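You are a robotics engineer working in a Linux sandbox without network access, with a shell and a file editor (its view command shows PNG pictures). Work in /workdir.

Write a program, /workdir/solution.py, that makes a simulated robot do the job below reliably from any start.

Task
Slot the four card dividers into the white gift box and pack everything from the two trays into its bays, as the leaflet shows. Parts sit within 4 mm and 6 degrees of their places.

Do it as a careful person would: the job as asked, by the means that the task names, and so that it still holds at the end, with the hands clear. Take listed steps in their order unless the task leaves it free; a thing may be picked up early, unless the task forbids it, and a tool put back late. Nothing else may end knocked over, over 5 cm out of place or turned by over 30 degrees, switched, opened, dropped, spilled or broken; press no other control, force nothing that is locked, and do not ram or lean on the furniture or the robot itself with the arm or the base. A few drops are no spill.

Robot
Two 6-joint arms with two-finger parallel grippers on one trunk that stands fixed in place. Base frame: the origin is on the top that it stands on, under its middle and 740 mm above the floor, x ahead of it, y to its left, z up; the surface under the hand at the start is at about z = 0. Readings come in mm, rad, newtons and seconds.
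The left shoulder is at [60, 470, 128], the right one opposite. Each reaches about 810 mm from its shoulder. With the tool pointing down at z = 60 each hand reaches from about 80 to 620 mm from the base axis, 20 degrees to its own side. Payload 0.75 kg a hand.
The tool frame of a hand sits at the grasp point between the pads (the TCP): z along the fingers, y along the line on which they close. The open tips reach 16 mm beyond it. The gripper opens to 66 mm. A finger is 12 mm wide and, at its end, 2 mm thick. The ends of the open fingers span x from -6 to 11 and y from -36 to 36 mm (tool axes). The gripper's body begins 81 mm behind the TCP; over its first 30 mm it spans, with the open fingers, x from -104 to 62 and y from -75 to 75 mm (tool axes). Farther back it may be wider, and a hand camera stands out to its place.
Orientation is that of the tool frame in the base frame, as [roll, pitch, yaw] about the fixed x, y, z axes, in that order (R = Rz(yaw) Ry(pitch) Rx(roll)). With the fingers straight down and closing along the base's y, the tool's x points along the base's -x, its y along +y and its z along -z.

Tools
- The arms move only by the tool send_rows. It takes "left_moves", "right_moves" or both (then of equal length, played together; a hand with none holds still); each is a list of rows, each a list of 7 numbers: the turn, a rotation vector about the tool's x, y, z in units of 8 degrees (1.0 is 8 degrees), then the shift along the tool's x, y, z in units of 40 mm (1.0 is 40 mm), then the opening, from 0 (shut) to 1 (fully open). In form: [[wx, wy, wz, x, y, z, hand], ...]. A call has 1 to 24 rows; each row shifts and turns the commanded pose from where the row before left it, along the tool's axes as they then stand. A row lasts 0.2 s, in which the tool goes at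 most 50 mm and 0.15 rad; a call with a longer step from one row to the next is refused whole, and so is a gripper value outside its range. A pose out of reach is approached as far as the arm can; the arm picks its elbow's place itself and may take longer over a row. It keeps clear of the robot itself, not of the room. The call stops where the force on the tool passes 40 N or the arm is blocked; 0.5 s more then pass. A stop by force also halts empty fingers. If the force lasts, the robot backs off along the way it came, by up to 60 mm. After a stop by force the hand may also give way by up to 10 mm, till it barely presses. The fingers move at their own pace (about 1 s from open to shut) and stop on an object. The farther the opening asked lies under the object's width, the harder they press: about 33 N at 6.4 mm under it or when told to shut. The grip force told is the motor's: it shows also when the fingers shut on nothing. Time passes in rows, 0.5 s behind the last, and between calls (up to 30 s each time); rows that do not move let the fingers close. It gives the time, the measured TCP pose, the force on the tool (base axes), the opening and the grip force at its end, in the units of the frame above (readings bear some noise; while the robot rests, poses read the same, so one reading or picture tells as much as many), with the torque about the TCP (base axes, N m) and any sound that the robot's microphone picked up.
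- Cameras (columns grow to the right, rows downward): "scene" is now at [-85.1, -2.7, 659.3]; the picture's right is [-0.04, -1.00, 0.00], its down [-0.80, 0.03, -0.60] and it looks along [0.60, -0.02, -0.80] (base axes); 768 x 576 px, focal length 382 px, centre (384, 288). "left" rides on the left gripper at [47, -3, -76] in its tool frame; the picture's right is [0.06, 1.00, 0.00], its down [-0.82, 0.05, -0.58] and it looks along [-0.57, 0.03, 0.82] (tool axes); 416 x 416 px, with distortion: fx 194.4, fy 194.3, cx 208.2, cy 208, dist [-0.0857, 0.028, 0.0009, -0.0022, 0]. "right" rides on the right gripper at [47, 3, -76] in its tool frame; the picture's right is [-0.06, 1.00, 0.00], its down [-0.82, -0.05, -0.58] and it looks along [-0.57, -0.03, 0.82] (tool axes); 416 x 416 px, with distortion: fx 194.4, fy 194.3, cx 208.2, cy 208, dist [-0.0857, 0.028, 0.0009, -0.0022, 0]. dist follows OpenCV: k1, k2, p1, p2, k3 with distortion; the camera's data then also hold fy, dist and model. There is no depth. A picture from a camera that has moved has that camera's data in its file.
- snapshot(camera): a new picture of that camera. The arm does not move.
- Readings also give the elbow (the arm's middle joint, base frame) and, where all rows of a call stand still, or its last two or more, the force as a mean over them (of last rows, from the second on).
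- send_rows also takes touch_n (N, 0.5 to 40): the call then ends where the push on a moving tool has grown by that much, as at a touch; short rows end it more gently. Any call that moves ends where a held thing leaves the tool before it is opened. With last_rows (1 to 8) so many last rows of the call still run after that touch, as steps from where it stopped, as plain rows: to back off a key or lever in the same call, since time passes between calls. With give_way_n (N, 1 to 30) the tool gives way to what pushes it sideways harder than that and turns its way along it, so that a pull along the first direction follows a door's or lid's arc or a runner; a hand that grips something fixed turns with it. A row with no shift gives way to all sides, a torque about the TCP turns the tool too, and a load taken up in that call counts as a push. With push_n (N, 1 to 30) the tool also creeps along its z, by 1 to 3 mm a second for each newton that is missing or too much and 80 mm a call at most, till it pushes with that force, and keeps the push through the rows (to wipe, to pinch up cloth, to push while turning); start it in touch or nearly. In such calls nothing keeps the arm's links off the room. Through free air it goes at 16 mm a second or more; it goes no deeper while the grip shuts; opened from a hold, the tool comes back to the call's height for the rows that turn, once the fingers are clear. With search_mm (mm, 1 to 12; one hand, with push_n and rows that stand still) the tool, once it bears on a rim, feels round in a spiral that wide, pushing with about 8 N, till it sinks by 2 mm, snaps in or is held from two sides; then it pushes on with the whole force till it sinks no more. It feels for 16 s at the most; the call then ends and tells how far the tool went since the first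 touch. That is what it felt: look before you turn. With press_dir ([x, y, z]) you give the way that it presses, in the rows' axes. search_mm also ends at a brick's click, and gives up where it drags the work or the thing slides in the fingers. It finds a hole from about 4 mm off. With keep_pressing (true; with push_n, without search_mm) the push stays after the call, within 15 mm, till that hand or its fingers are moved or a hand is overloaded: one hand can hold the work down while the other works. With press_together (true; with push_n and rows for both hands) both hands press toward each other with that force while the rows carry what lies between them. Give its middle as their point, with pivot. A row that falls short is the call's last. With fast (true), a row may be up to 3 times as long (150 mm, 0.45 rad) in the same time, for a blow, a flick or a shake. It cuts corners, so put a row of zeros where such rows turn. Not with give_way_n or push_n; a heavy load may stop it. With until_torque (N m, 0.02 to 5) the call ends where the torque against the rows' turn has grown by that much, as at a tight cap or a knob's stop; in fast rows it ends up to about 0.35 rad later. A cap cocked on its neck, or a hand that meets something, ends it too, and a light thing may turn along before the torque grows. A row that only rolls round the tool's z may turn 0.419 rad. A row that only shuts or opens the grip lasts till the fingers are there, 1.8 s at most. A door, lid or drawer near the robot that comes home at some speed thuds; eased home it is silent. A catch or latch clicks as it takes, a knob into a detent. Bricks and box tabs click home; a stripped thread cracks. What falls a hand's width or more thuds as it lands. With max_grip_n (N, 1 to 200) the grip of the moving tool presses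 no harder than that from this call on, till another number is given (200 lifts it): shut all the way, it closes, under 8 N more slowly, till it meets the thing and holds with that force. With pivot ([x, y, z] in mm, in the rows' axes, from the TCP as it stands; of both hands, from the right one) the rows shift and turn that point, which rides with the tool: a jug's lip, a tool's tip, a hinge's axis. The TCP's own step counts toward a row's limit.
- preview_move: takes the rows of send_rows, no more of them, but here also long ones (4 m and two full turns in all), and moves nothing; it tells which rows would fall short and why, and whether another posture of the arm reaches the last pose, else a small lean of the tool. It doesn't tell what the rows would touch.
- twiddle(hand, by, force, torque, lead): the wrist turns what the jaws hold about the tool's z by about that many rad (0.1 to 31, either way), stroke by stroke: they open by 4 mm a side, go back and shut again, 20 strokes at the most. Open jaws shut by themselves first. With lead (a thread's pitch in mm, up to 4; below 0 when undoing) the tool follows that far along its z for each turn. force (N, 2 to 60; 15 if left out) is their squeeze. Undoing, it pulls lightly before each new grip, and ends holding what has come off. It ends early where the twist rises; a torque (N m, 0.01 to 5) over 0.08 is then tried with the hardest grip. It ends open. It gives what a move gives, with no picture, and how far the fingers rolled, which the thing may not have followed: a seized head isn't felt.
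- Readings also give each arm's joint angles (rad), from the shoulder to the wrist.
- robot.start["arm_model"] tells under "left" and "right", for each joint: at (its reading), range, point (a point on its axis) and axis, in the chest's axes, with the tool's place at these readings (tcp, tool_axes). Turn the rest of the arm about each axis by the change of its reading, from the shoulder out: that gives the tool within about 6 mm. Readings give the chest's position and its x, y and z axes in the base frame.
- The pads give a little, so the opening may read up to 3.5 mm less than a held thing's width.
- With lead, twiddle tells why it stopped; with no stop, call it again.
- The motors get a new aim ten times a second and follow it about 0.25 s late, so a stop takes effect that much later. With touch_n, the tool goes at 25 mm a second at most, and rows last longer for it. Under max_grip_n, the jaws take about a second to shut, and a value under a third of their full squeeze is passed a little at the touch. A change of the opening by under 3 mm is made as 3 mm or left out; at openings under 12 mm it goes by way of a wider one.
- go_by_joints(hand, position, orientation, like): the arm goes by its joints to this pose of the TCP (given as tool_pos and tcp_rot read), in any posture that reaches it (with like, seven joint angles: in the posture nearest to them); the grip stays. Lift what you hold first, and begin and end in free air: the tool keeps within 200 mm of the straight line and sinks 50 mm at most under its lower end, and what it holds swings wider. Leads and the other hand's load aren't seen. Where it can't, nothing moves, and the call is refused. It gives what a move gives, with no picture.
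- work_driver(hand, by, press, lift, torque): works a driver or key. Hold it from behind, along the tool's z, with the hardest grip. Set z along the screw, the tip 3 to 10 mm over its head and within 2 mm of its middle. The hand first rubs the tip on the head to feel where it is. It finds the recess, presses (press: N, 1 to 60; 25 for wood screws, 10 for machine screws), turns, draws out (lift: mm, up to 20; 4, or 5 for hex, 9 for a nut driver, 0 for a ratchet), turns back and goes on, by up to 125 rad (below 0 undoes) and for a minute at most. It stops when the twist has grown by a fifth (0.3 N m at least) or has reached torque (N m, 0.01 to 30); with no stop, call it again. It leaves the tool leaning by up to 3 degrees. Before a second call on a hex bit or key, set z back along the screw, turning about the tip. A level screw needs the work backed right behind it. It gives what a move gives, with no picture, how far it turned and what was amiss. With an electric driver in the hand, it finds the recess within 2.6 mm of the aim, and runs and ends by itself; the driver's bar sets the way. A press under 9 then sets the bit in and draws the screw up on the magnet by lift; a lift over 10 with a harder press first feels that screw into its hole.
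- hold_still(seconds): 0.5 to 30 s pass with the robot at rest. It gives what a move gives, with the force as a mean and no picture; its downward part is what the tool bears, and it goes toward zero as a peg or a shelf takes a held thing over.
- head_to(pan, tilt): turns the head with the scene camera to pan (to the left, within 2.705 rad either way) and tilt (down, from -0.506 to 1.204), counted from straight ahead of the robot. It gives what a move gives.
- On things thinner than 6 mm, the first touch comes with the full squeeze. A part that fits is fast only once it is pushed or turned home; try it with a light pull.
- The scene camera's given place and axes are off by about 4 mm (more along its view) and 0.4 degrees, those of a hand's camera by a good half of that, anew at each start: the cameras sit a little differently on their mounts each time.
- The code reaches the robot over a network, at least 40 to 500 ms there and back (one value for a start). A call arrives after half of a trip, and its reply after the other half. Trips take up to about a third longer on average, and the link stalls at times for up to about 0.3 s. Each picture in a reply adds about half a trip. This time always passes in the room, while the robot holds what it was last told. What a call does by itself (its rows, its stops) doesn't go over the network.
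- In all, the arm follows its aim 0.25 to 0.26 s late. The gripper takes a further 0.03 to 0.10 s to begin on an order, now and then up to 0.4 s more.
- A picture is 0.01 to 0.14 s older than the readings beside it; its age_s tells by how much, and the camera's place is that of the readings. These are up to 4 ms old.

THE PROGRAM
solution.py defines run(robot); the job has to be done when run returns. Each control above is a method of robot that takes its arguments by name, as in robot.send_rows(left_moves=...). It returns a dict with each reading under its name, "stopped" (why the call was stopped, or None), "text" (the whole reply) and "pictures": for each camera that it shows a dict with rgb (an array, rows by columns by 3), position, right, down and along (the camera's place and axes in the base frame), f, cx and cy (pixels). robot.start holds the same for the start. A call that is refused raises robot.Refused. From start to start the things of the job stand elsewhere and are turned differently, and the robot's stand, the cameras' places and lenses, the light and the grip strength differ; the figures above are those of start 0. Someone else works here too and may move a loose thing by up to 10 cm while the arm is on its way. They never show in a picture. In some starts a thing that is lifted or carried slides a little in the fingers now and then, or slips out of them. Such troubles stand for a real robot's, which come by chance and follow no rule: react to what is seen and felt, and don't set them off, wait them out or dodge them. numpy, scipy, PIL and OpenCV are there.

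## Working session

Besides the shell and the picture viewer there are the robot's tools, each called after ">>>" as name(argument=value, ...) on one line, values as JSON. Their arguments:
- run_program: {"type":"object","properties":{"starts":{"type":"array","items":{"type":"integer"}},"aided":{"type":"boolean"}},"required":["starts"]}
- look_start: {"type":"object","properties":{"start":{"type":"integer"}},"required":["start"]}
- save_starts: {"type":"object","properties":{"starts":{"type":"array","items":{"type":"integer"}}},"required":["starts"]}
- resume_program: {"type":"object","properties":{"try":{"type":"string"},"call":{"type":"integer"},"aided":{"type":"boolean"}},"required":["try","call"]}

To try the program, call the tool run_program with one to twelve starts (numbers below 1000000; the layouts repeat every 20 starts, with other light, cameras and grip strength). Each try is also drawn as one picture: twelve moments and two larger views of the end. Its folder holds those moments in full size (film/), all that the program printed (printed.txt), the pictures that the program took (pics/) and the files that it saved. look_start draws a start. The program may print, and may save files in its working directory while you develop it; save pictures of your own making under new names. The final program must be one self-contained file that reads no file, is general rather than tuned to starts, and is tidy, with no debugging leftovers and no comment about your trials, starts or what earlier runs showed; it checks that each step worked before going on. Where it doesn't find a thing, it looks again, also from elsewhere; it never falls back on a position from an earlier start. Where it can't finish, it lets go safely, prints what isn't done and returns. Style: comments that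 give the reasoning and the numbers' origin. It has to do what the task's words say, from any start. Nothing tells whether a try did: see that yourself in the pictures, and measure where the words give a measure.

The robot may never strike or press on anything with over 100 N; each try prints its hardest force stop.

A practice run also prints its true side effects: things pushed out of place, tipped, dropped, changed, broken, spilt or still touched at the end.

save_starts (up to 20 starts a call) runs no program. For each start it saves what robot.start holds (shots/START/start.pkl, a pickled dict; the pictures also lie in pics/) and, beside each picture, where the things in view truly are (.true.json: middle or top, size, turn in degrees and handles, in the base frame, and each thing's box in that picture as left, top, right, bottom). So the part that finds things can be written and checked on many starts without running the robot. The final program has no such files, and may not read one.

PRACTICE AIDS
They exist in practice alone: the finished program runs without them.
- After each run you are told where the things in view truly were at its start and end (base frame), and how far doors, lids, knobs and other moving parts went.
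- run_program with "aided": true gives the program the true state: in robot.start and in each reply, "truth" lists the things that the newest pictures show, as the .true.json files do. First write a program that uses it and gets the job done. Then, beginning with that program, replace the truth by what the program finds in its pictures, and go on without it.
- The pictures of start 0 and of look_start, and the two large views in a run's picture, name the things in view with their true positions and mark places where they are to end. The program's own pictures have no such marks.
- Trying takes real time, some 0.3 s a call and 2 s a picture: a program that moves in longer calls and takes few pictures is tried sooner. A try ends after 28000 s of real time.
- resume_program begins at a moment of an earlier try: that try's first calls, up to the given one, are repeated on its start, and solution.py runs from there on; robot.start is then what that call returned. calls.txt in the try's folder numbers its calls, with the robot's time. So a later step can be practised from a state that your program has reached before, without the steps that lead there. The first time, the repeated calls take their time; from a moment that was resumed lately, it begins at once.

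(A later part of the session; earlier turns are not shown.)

View /workdir/v/m0.png

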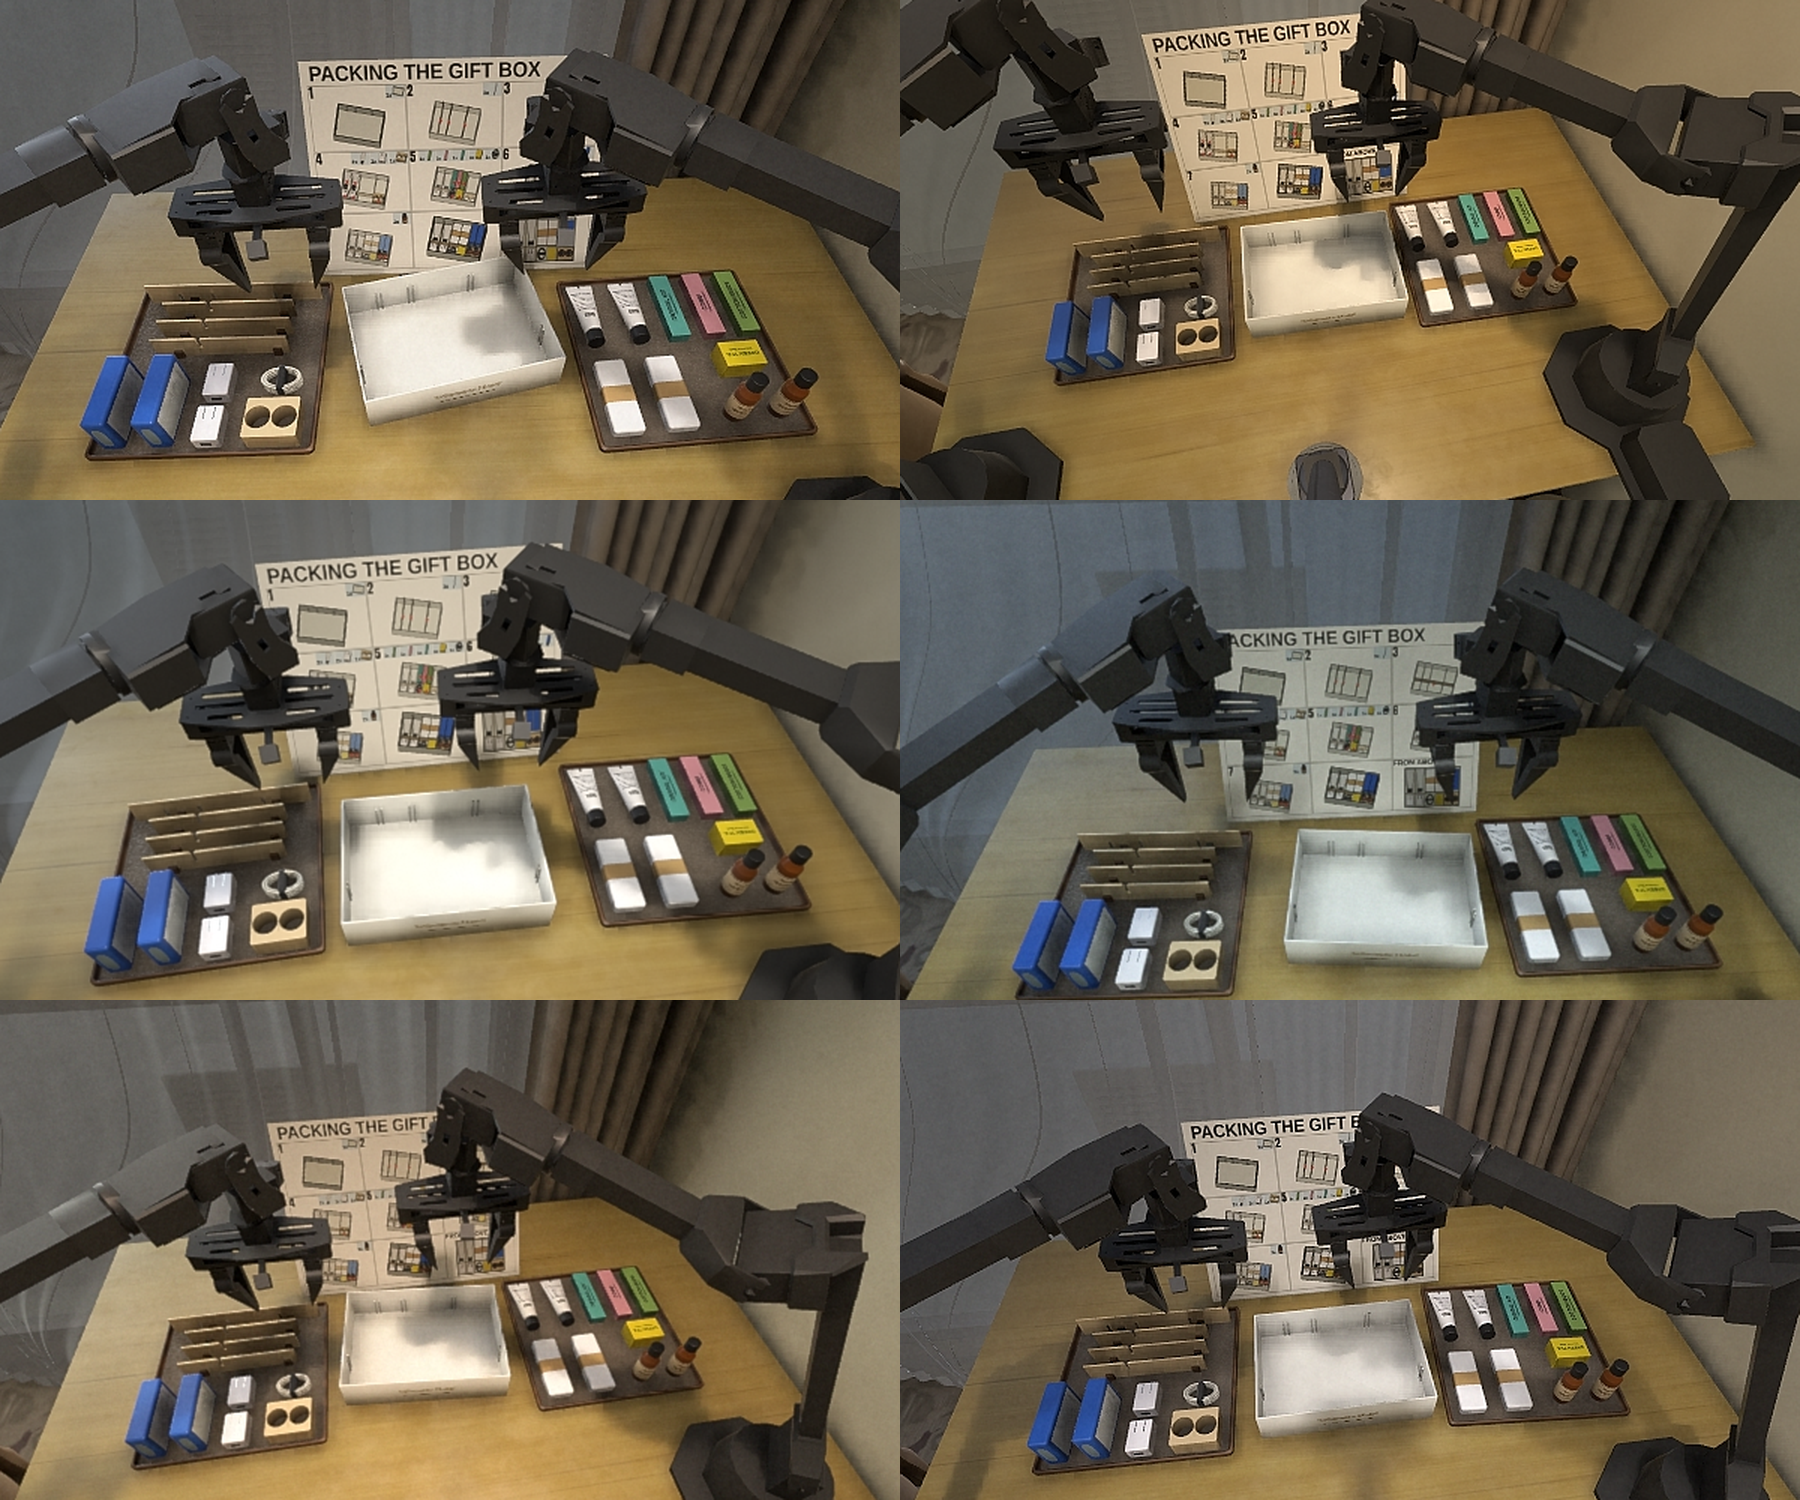

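View /workdir/v/m6.png

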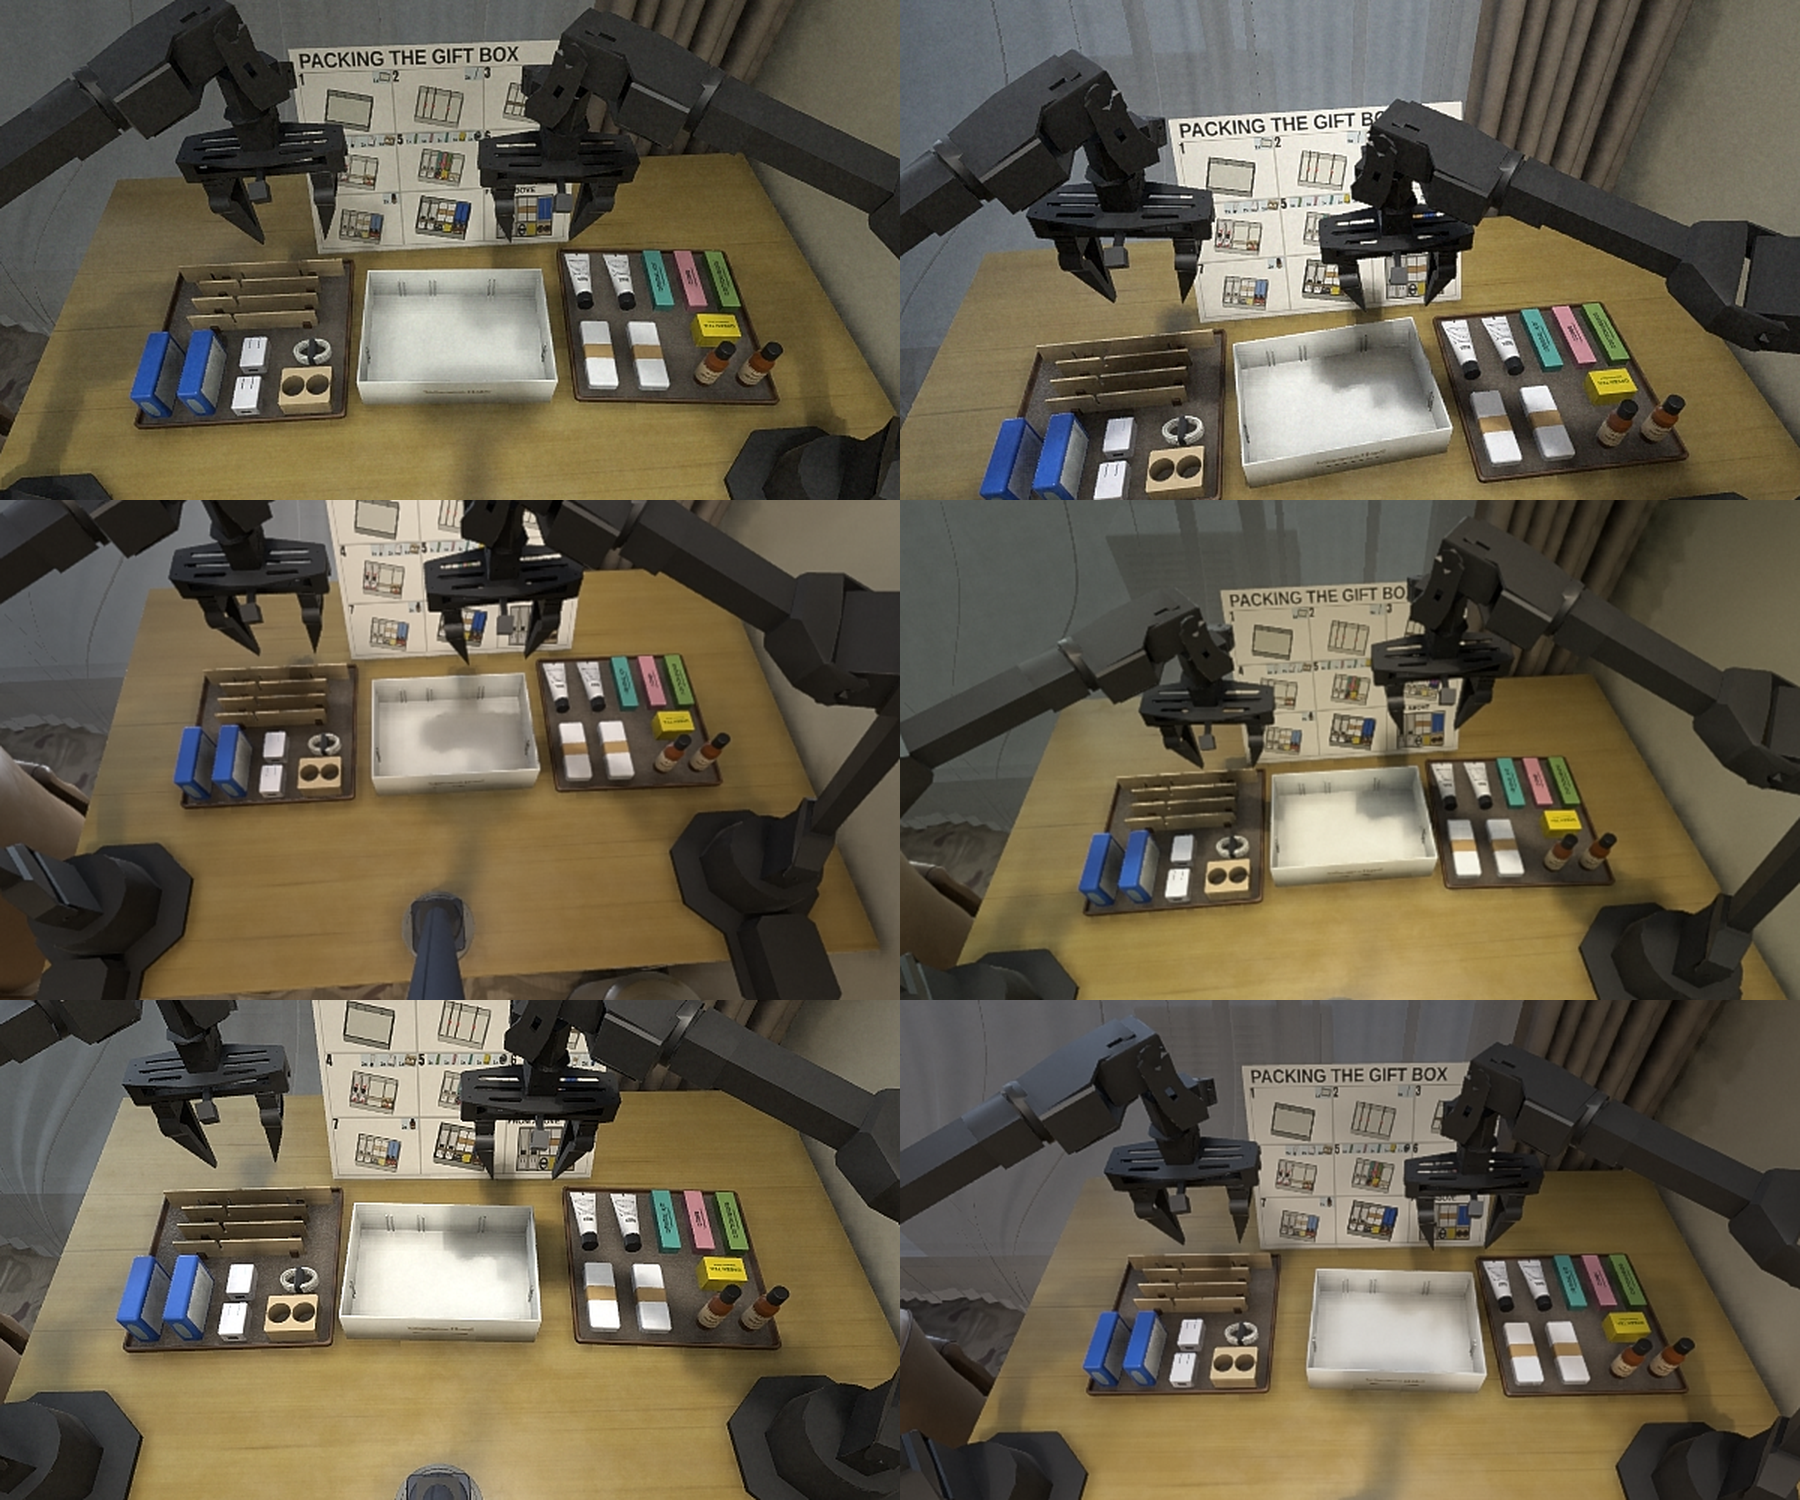

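View /workdir/v/m12.png

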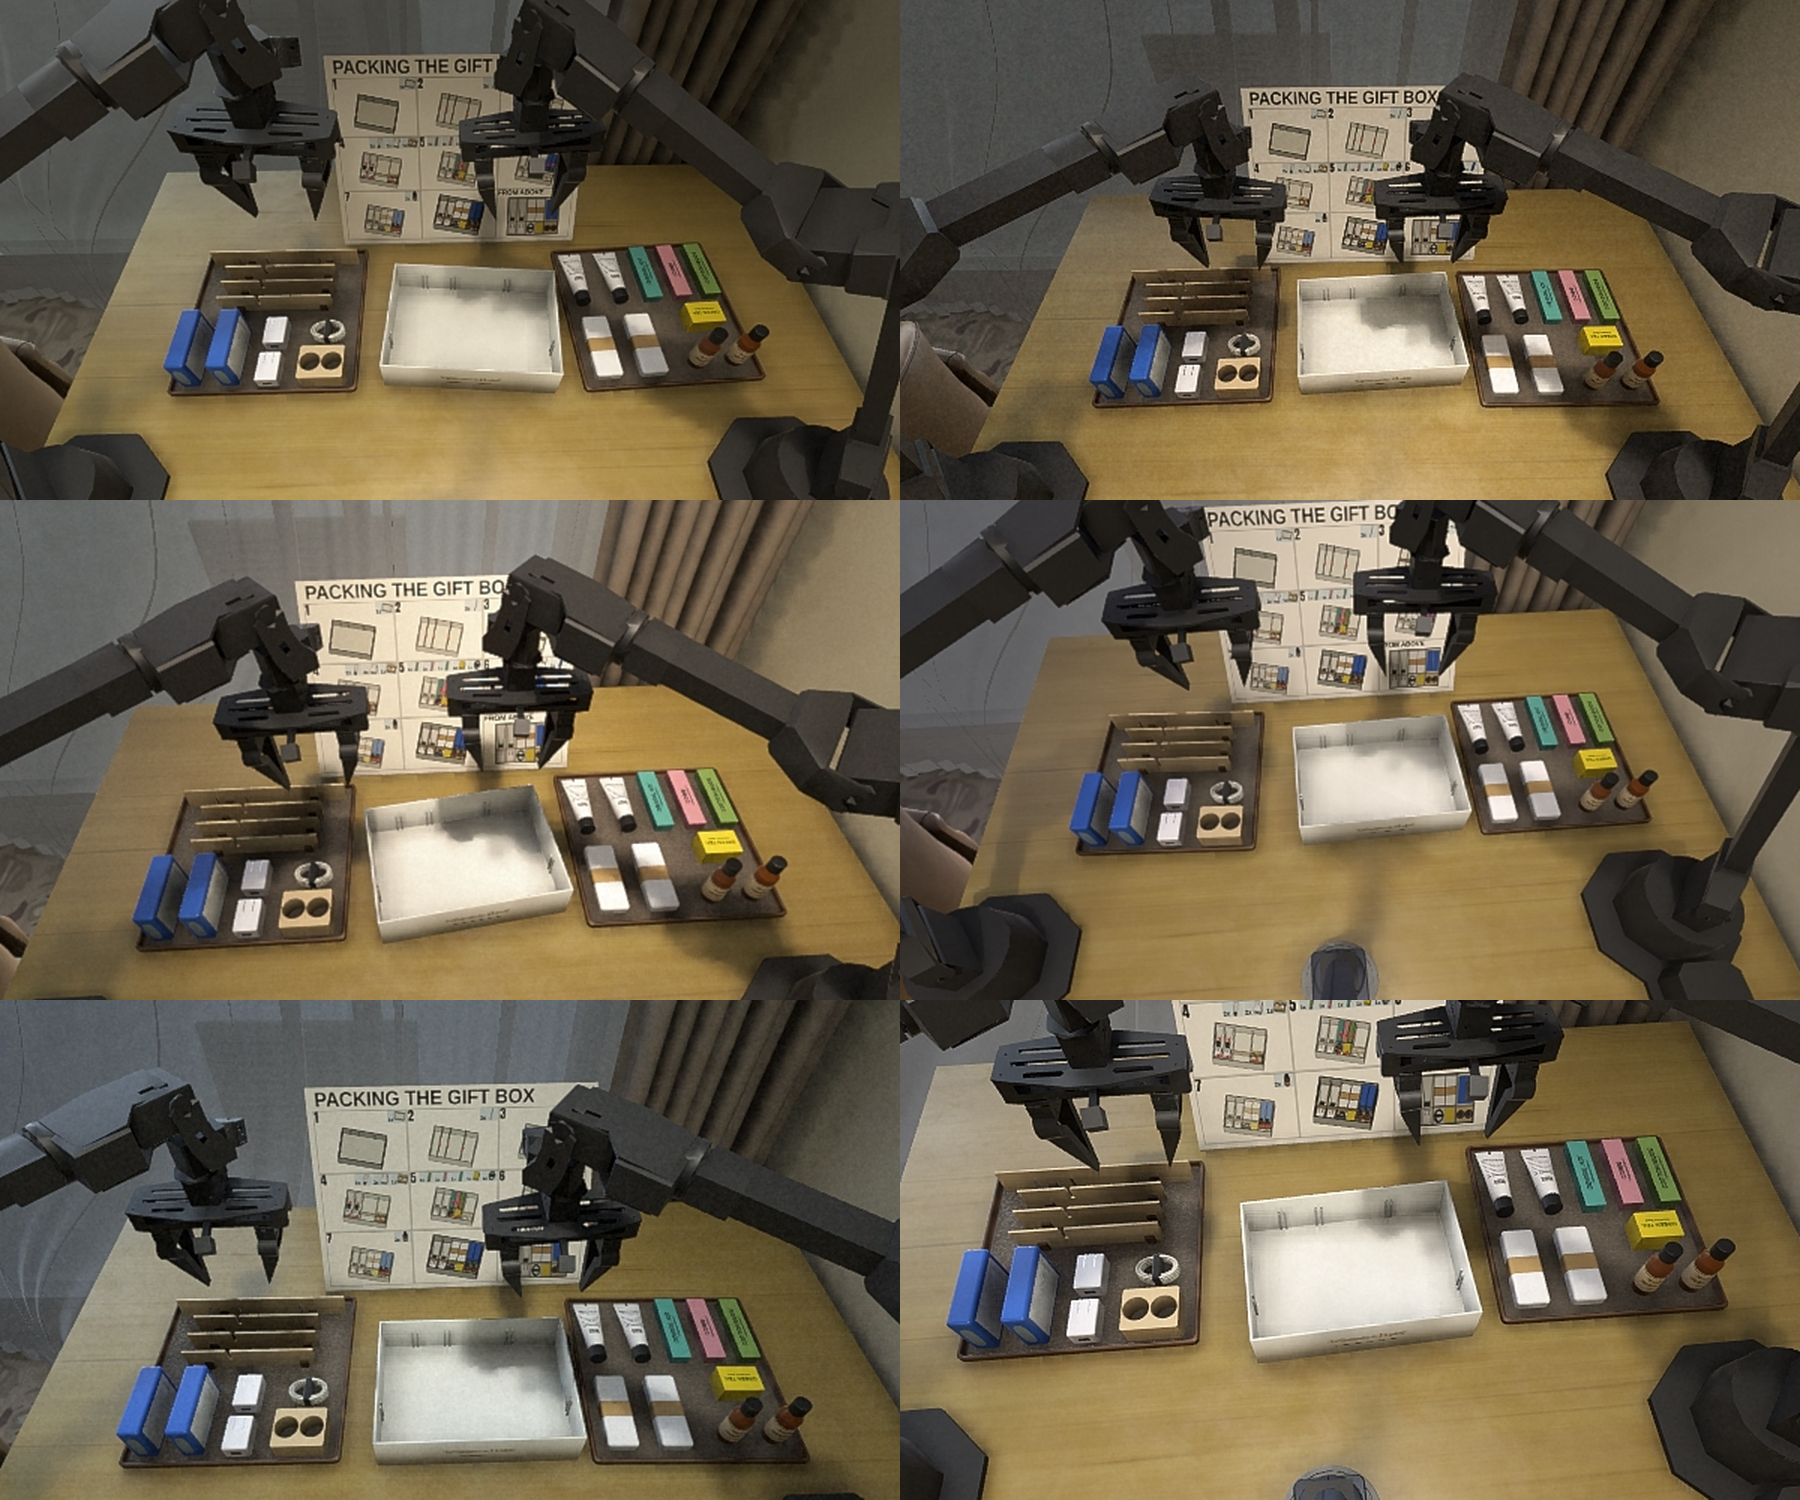

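>>> look_start(start=19)

```text
t: 0.0
left_tool_pos: [313.4, 165.7, 274.2]
left_tcp_rot: [3.134, -0.005, 3.14]
left_wrist_force: [0.5, -0.3, -0.7]
left_moment: [0.0, 0.02, -0.02]
left_gripper_width: 65.9
left_gripper_force: 0.0
left_joint angles: [0.876, 0.15, 0.0, 1.227, 0.0, 1.775, 0.874]
left_elbow: [126.0, 390.2, 416.0]
right_tool_pos: [335.0, -115.2, 221.2]
right_tcp_rot: [-3.131, -0.007, 3.142]
right_wrist_force: [0.3, -1.7, -0.4]
right_moment: [-0.01, 0.01, 0.01]
right_gripper_width: 65.9
right_gripper_force: 0.1
right_joint angles: [0.911, 0.328, 0.0, 1.15, 0.0, 1.677, 0.911]
right_elbow: [154.1, -349.1, 392.9]
chest position: [-0.0, 0.1, 128.2]
chest axes: [[1.0, 0.0, 0.0], [0.0, 1.0, 0.0], [0.0, 0.0, 1.0]]
head pan, tilt: [-0.054, 0.819]
pictures: runs/002_start19/pics/000_scene.png, runs/002_start19/pics/000_right.png, runs/002_start19/pics/000_left.png
```

```bash
cd /workdir; cat > base.py <<'EOF'
import numpy as np, cv2, pickle, time
from scipy.spatial.transform import Rotation as Rot
np.set_printoptions(precision=2, suppress=True, linewidth=160)
DOWN=np.diag([-1.,1,-1])
def Rz(d): return Rot.from_euler('z',d,degrees=True).as_matrix()
def Ry(d): return Rot.from_euler('y',d,degrees=True).as_matrix()
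def Rx(d): return Rot.from_euler('x',d,degrees=True).as_matrix()
class Arm:
    def __init__(s,robot,side):
        s.r=robot; s.side=side; s.last=robot.start
        s.p,s.R=s.read(); s.g=1.0
    def read(s):
        return np.array(s.last[s.side+'_tool_pos'],float),Rot.from_euler('xyz',s.last[s.side+'_tcp_rot']).as_matrix()
    def rows(s,p,R,g,step=30,n=None):
        p=np.array(p,float)
        rv=Rot.from_matrix(s.R.T@R).as_rotvec()
        n=n or max(1,int(np.ceil(max(np.linalg.norm(p-s.p)/step,np.linalg.norm(rv)/0.12))))
        out=[];Rc=s.R
        for i in range(n):
            d=Rc.T@((p-s.p)/n)
            out.append([*(rv/n/np.radians(8)),*(d/40),g])
            Rc=Rc@Rot.from_rotvec(rv/n).as_matrix()
        s.p,s.R,s.g=p,R,g
        return [[float(v) for v in r] for r in out]
    def move(s,p,R=None,g=None,step=30,n=None,**kw):
        R=s.R if R is None else R; g=s.g if g is None else g
        rows=s.rows(p,R,g,step,n)
        for i in range(0,len(rows),24):
            s.last=s.r.send_rows(**{s.side+'_moves':rows[i:i+24]},**kw)
        pm,Rm=s.read()
        print(s.side,'t',s.last['t'],'cmd',s.p,'err',pm-s.p,np.degrees(Rot.from_matrix(Rm@s.R.T).as_rotvec()),'F',s.last[s.side+'_wrist_force'],s.last['stopped'],list(s.last['pictures']))
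        return s.last
EOF
cat base.py > solution.py; cat >> solution.py <<'EOF'
def run(robot):
    L=Arm(robot,'left'); Rr=Arm(robot,'right')
    r=L.move([250,330,250]); print(r['text'])
    Rr.move([250,-330,250])
    r=robot.snapshot(camera='scene'); print(r['text'])
    r=robot.head_to(pan=0,tilt=0.75); print(r['text'])
    robot.snapshot(camera='scene')
    for z in (330,230,150):
      for y in (-110,-20,70):
        Rr.move([440,y,z],Ry(-40)@DOWN)
        robot.snapshot(camera='right')
EOF
```

```text
(no output)
```

>>> run_program(starts=[0], aided=true)

```text
start 0: the program ran to its end; ended at 22 s after 23 calls; force stops 0; side effects: none; picture: runs/003_start0/film.png
truly, at the start (base frame, mm): white gift box middle [377.0, -21.0, 31.0], turned -78.0 degrees; short divider middle [442.0, 290.0, 22.0], turned -90.0 degrees; short divider middle [410.0, 290.0, 22.0], turned -90.0 degrees; short divider middle [378.0, 291.0, 22.0], turned -90.0 degrees; long divider middle [475.0, 290.0, 22.0], turned -90.0 degrees; bottle insert middle [259.0, 204.0, 19.0], turned -90.0 degrees; gift bottle middle [255.0, -384.0, 46.0], turned -87.0 degrees; gift bottle middle [258.0, -444.0, 46.0], turned -87.0 degrees; spare battery middle [287.0, 399.0, 36.0], turned -90.0 degrees; travel charger middle [322.0, 283.0, 16.0], turned -90.0 degrees; cream gift tube middle [418.0, -223.0, 18.0], turned -87.0 degrees; spare battery middle [286.0, 341.0, 36.0], turned -90.0 degrees; travel charger middle [258.0, 284.0, 16.0], turned -90.0 degrees; cream gift tube middle [422.0, -287.0, 18.0], turned -87.0 degrees; coiled cable middle [325.0, 203.0, 13.0], turned 0.0 degrees; tea carton middle [329.0, -411.0, 19.0], turned 3.0 degrees
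truly, at the end (base frame, mm): white gift box middle [377.0, -21.0, 31.0], turned -78.0 degrees; short divider middle [442.0, 290.0, 22.0], turned -90.0 degrees; short divider middle [410.0, 290.0, 22.0], turned -90.0 degrees; short divider middle [378.0, 291.0, 22.0], turned -90.0 degrees; long divider middle [475.0, 290.0, 22.0], turned -90.0 degrees; bottle insert middle [259.0, 204.0, 19.0], turned -90.0 degrees; gift bottle middle [255.0, -384.0, 46.0], turned -87.0 degrees; gift bottle middle [258.0, -444.0, 46.0], turned -87.0 degrees; spare battery middle [287.0, 399.0, 36.0], turned -90.0 degrees; travel charger middle [322.0, 283.0, 16.0], turned -90.0 degrees; cream gift tube middle [418.0, -223.0, 18.0], turned -87.0 degrees; spare battery middle [286.0, 341.0, 36.0], turned -90.0 degrees; travel charger middle [258.0, 284.0, 16.0], turned -90.0 degrees; cream gift tube middle [422.0, -287.0, 18.0], turned -87.0 degrees; coiled cable middle [325.0, 203.0, 13.0], turned 0.0 degrees; tea carton middle [329.0, -411.0, 19.0], turned 3.0 degrees
[-0.12, -0.29, 0.06]
left_gripper_width: 66.0
left_gripper_force: 0.0
left_joint angles: [0.639, -0.398, 0.0, 1.899, 0.002, 1.644, 0.637]
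left_elbow: [10.9, 507.0, 428.1]
right_tool_pos: [328.5, -131.5, 221.5]
right_tcp_rot: [-3.133, -0.011, -3.14]
right_wrist_force: [1.2, 1.1, 0.0]
right_moment: [-0.05, 0.22, 0.04]
right_gripper_width: 66.0
right_gripper_force: 0.0
right_joint angles: [0.899, 0.262, 0.0, 1.246, 0.003, 1.646, 0.895]
right_elbow: [144.1, -364.0, 402.2]
left joints allow a turn about the tool's z of: [3.665, -2.269]
chest position: [0.0, -0.0, 128.1]
chest axes: [[1.0, 0.0, 0.0], [0.0, 1.0, 0.0], [0.0, 0.0, 1.0]]
head pan, tilt: [-0.037, 0.923]
right t 4.4 cmd [ 250. -330.  250.] err [ 4.4  3.6 -0.6] [ 0.34 -0.11  0.11] F [7.6, 5.7, 3.7] None []
taken
t: 5.9
left_tool_pos: [249.9, 328.9, 248.6]
left_tcp_rot: [3.138, -0.007, -3.142]
left_wrist_force: [4.4, -5.3, 1.0]
left_moment: [-0.09, -0.29, 0.05]
left_gripper_width: 66.0
left_gripper_force: 0.1
left_joint angles: [0.637, -0.398, 0.0, 1.899, 0.002, 1.648, 0.635]
left_elbow: [11.1, 505.8, 428.1]
right_tool_pos: [253.9, -327.2, 249.3]
right_tcp_rot: [-3.141, -0.009, -3.14]
right_wrist_force: [9.2, 6.9, 4.8]
right_moment: [0.26, -0.26, -0.02]
right_gripper_width: 66.0
right_gripper_force: 0.1
right_joint angles: [0.63, -0.384, 0.0, 1.887, 0.005, 1.648, 0.627]
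right_elbow: [14.0, -503.9, 428.0]
chest position: [0.0, -0.0, 128.1]
chest axes: [[1.0, 0.0, 0.0], [0.0, 1.0, 0.0], [0.0, 0.0, 1.0]]
head pan, tilt: [-0.002, 0.75]
right t 9.1 cmd [ 440. -110.  330.] err [-3.5 -4.4  2.4] [ 0.29  0.41 -0.14] F [-9.5, -13.7, -9.0] None []
right t 10.8 cmd [440. -20. 330.] err [ -1.4 -28.   -1. ] [-0.07 -0.11 -0.02] F [-4.8, -10.8, -4.8] None []
right t 11.8 cmd [440.  70. 330.] err [  -2.6 -116.7    1. ] [ 0.29 -0.28 -0.08] F [-3.8, -8.6, -4.3] None []
right t 14.1 cmd [ 440. -110.  230.] err [  -0.3 -113.1  -10.6] [-0.38  0.81 -0.28] F [9.7, 10.1, 3.0] None []
right t 15.5 cmd [440. -20. 230.] err [  -3.2 -118.8    0.1] [ 0.38 -0.11  0.11] F [-6.9, -10.8, -4.3] None []
right t 17.0 cmd [440.  70. 230.] err [  -1.2 -118.6   -1.7] [ 0.24 -0.28 -0.11] F [-8.7, -15.5, -5.8] None []
right t 19.2 cmd [ 440. -110.  150.] err [   0.5 -111.3  -11.1] [-0.65  0.81 -0.16] F [9.7, 9.9, -1.1] None []
right t 20.8 cmd [440. -20. 150.] err [   0.  -117.1   -0.2] [ 0.16 -0.39  0.04] F [-6.8, -9.6, -1.7] None []
right t 22.2 cmd [440.  70. 150.] err [  -0.7 -119.     0.8] [ 0.55 -0.34  0.09] F [-7.4, -14.0, -2.6] None []
```

```bash
cd /workdir; ls runs/003_start0 runs/003_start0/pics runs/003_start0/film; cat runs/003_start0/calls.txt | cut -c1-250; head -12 runs/003_start0/printed.txt
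```

```text
runs/003_start0:
calls.txt
film
film.png
pics
printed.txt
solution.py

runs/003_start0/film:
00_0s.png
01_5s.png
02_5s.png
03_6s.png
04_6s.png
05_12s.png
06_12s.png
07_17s.png
08_17s.png
09_22s.png
10_22s.png
11_22s.png

runs/003_start0/pics:
000_left.json
000_left.png
000_right.json
000_right.png
000_scene.json
000_scene.png
003_scene.json
003_scene.png
005_scene.json
005_scene.png
007_right.json
007_right.png
009_right.json
009_right.png
012_right.json
012_right.png
014_right.json
014_right.png
016_right.json
016_right.png
019_right.json
019_right.png
021_right.json
021_right.png
023_right.json
023_right.png
026_right.json
026_right.png
1 2.2 s send_rows
2 4.4 s send_rows
3 4.6 s snapshot
4 5.9 s head_to
5 6.0 s snapshot
6 9.1 s send_rows
7 9.3 s snapshot
8 10.8 s send_rows
9 10.9 s snapshot
10 11.8 s send_rows
11 11.9 s snapshot
12 14.1 s send_rows
13 14.2 s snapshot
14 15.5 s send_rows
15 15.7 s snapshot
16 17.0 s send_rows
17 17.1 s snapshot
18 19.2 s send_rows
19 19.3 s snapshot
20 20.8 s send_rows
21 21.0 s snapshot
22 22.2 s send_rows
23 22.4 s snapshot
left t 2.2 cmd [250. 330. 250.] err [ 0.1 -1.7 -1.2] [-0.4  -0.17 -0.06] F [6.2, -6.7, 4.1] None []
t: 2.2
left_tool_pos: [250.1, 328.3, 248.8]
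left_tcp_rot: [3.14, -0.004, 3.141]
left_wrist_force: [6.2, -6.7, 4.1]
left_moment: [-0.12, -0.29, 0.06]
left_gripper_width: 66.0
left_gripper_force: 0.0
left_joint angles: [0.639, -0.398, 0.0, 1.899, 0.002, 1.644, 0.637]
left_elbow: [10.9, 507.0, 428.1]
right_tool_pos: [328.5, -131.5, 221.5]
right_tcp_rot: [-3.133, -0.011, -3.14]
```

View /workdir/runs/003_start0/film.png

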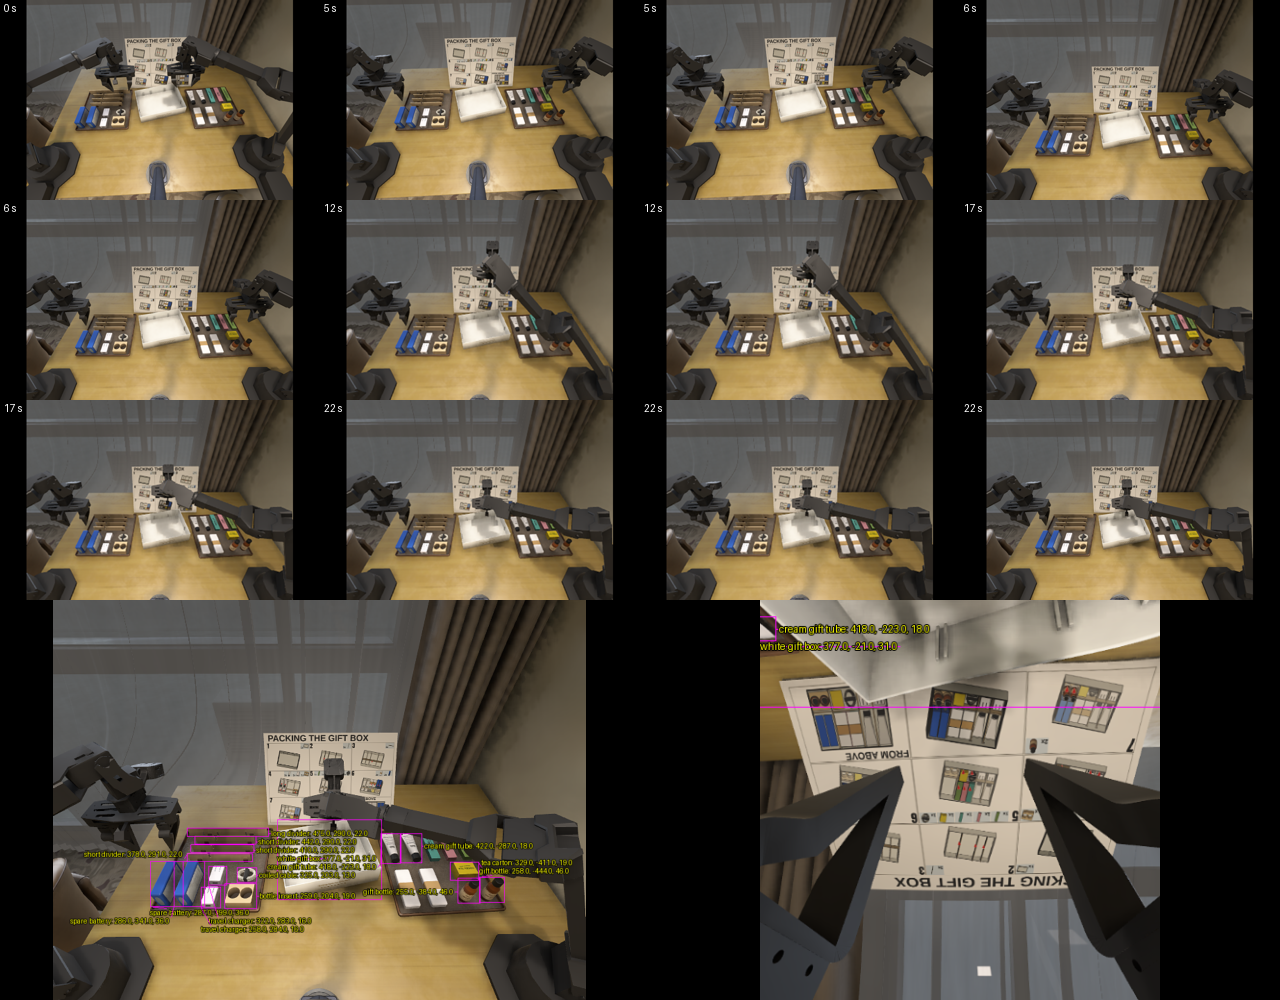

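```bash
cd /workdir; python3 -c "
from PIL import Image
W=Image.new('RGB',(1664,1664))
for i,n in enumerate(['009','019','023','026']):
    W.paste(Image.open(f'runs/003_start0/pics/{n}_right.png').rotate(180).resize((832,832),Image.LANCZOS),((i%2)*832,(i//2)*832))
W.save('v/a.png')
Image.open('runs/003_start0/pics/005_scene.png').crop((290,180,510,350)).resize((1320,1020),Image.LANCZOS).save('v/b.png')
"
```

```text
(no output)
```

View /workdir/v/a.png

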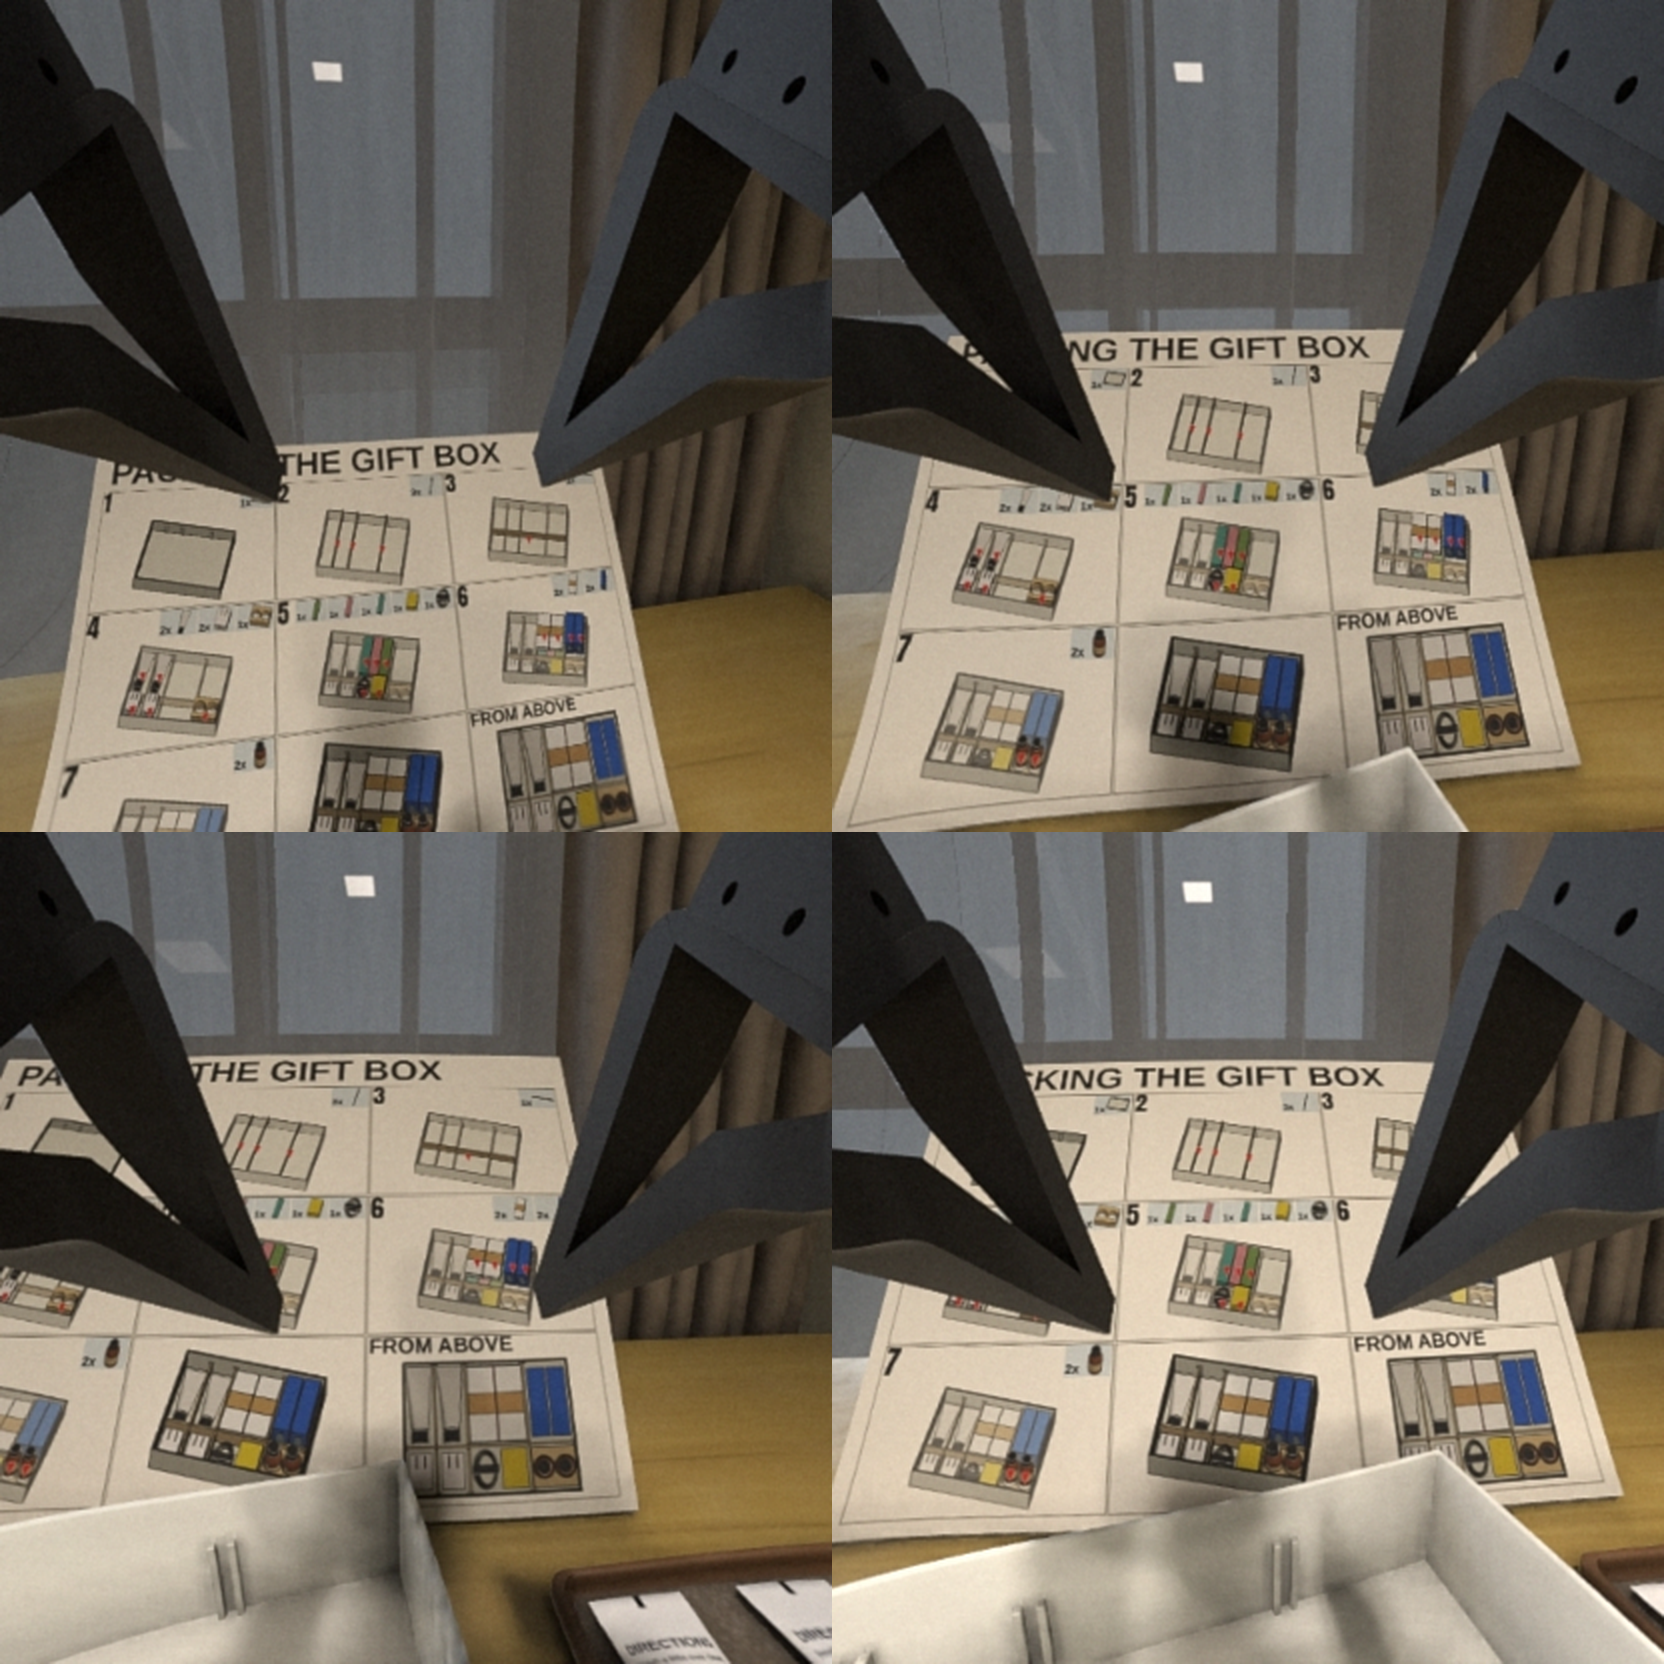

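```bash
cd /workdir; python3 -c "
from PIL import Image
im=Image.open('runs/003_start0/pics/005_scene.png').crop((120,170,640,450)).resize((1560,840),Image.LANCZOS).save('v/b.png')
"; cat runs/003_start0/pics/005_scene.json
```

```text
{"position": [-76.2, -0.1, 673.0], "right": [-0.0016, -1.0, 0.0], "down": [-0.6824, 0.0011, -0.731], "along": [0.731, -0.0012, -0.6824], "f": 382.0, "cx": 384.0, "cy": 288.0, "age_s": 0.04}
```

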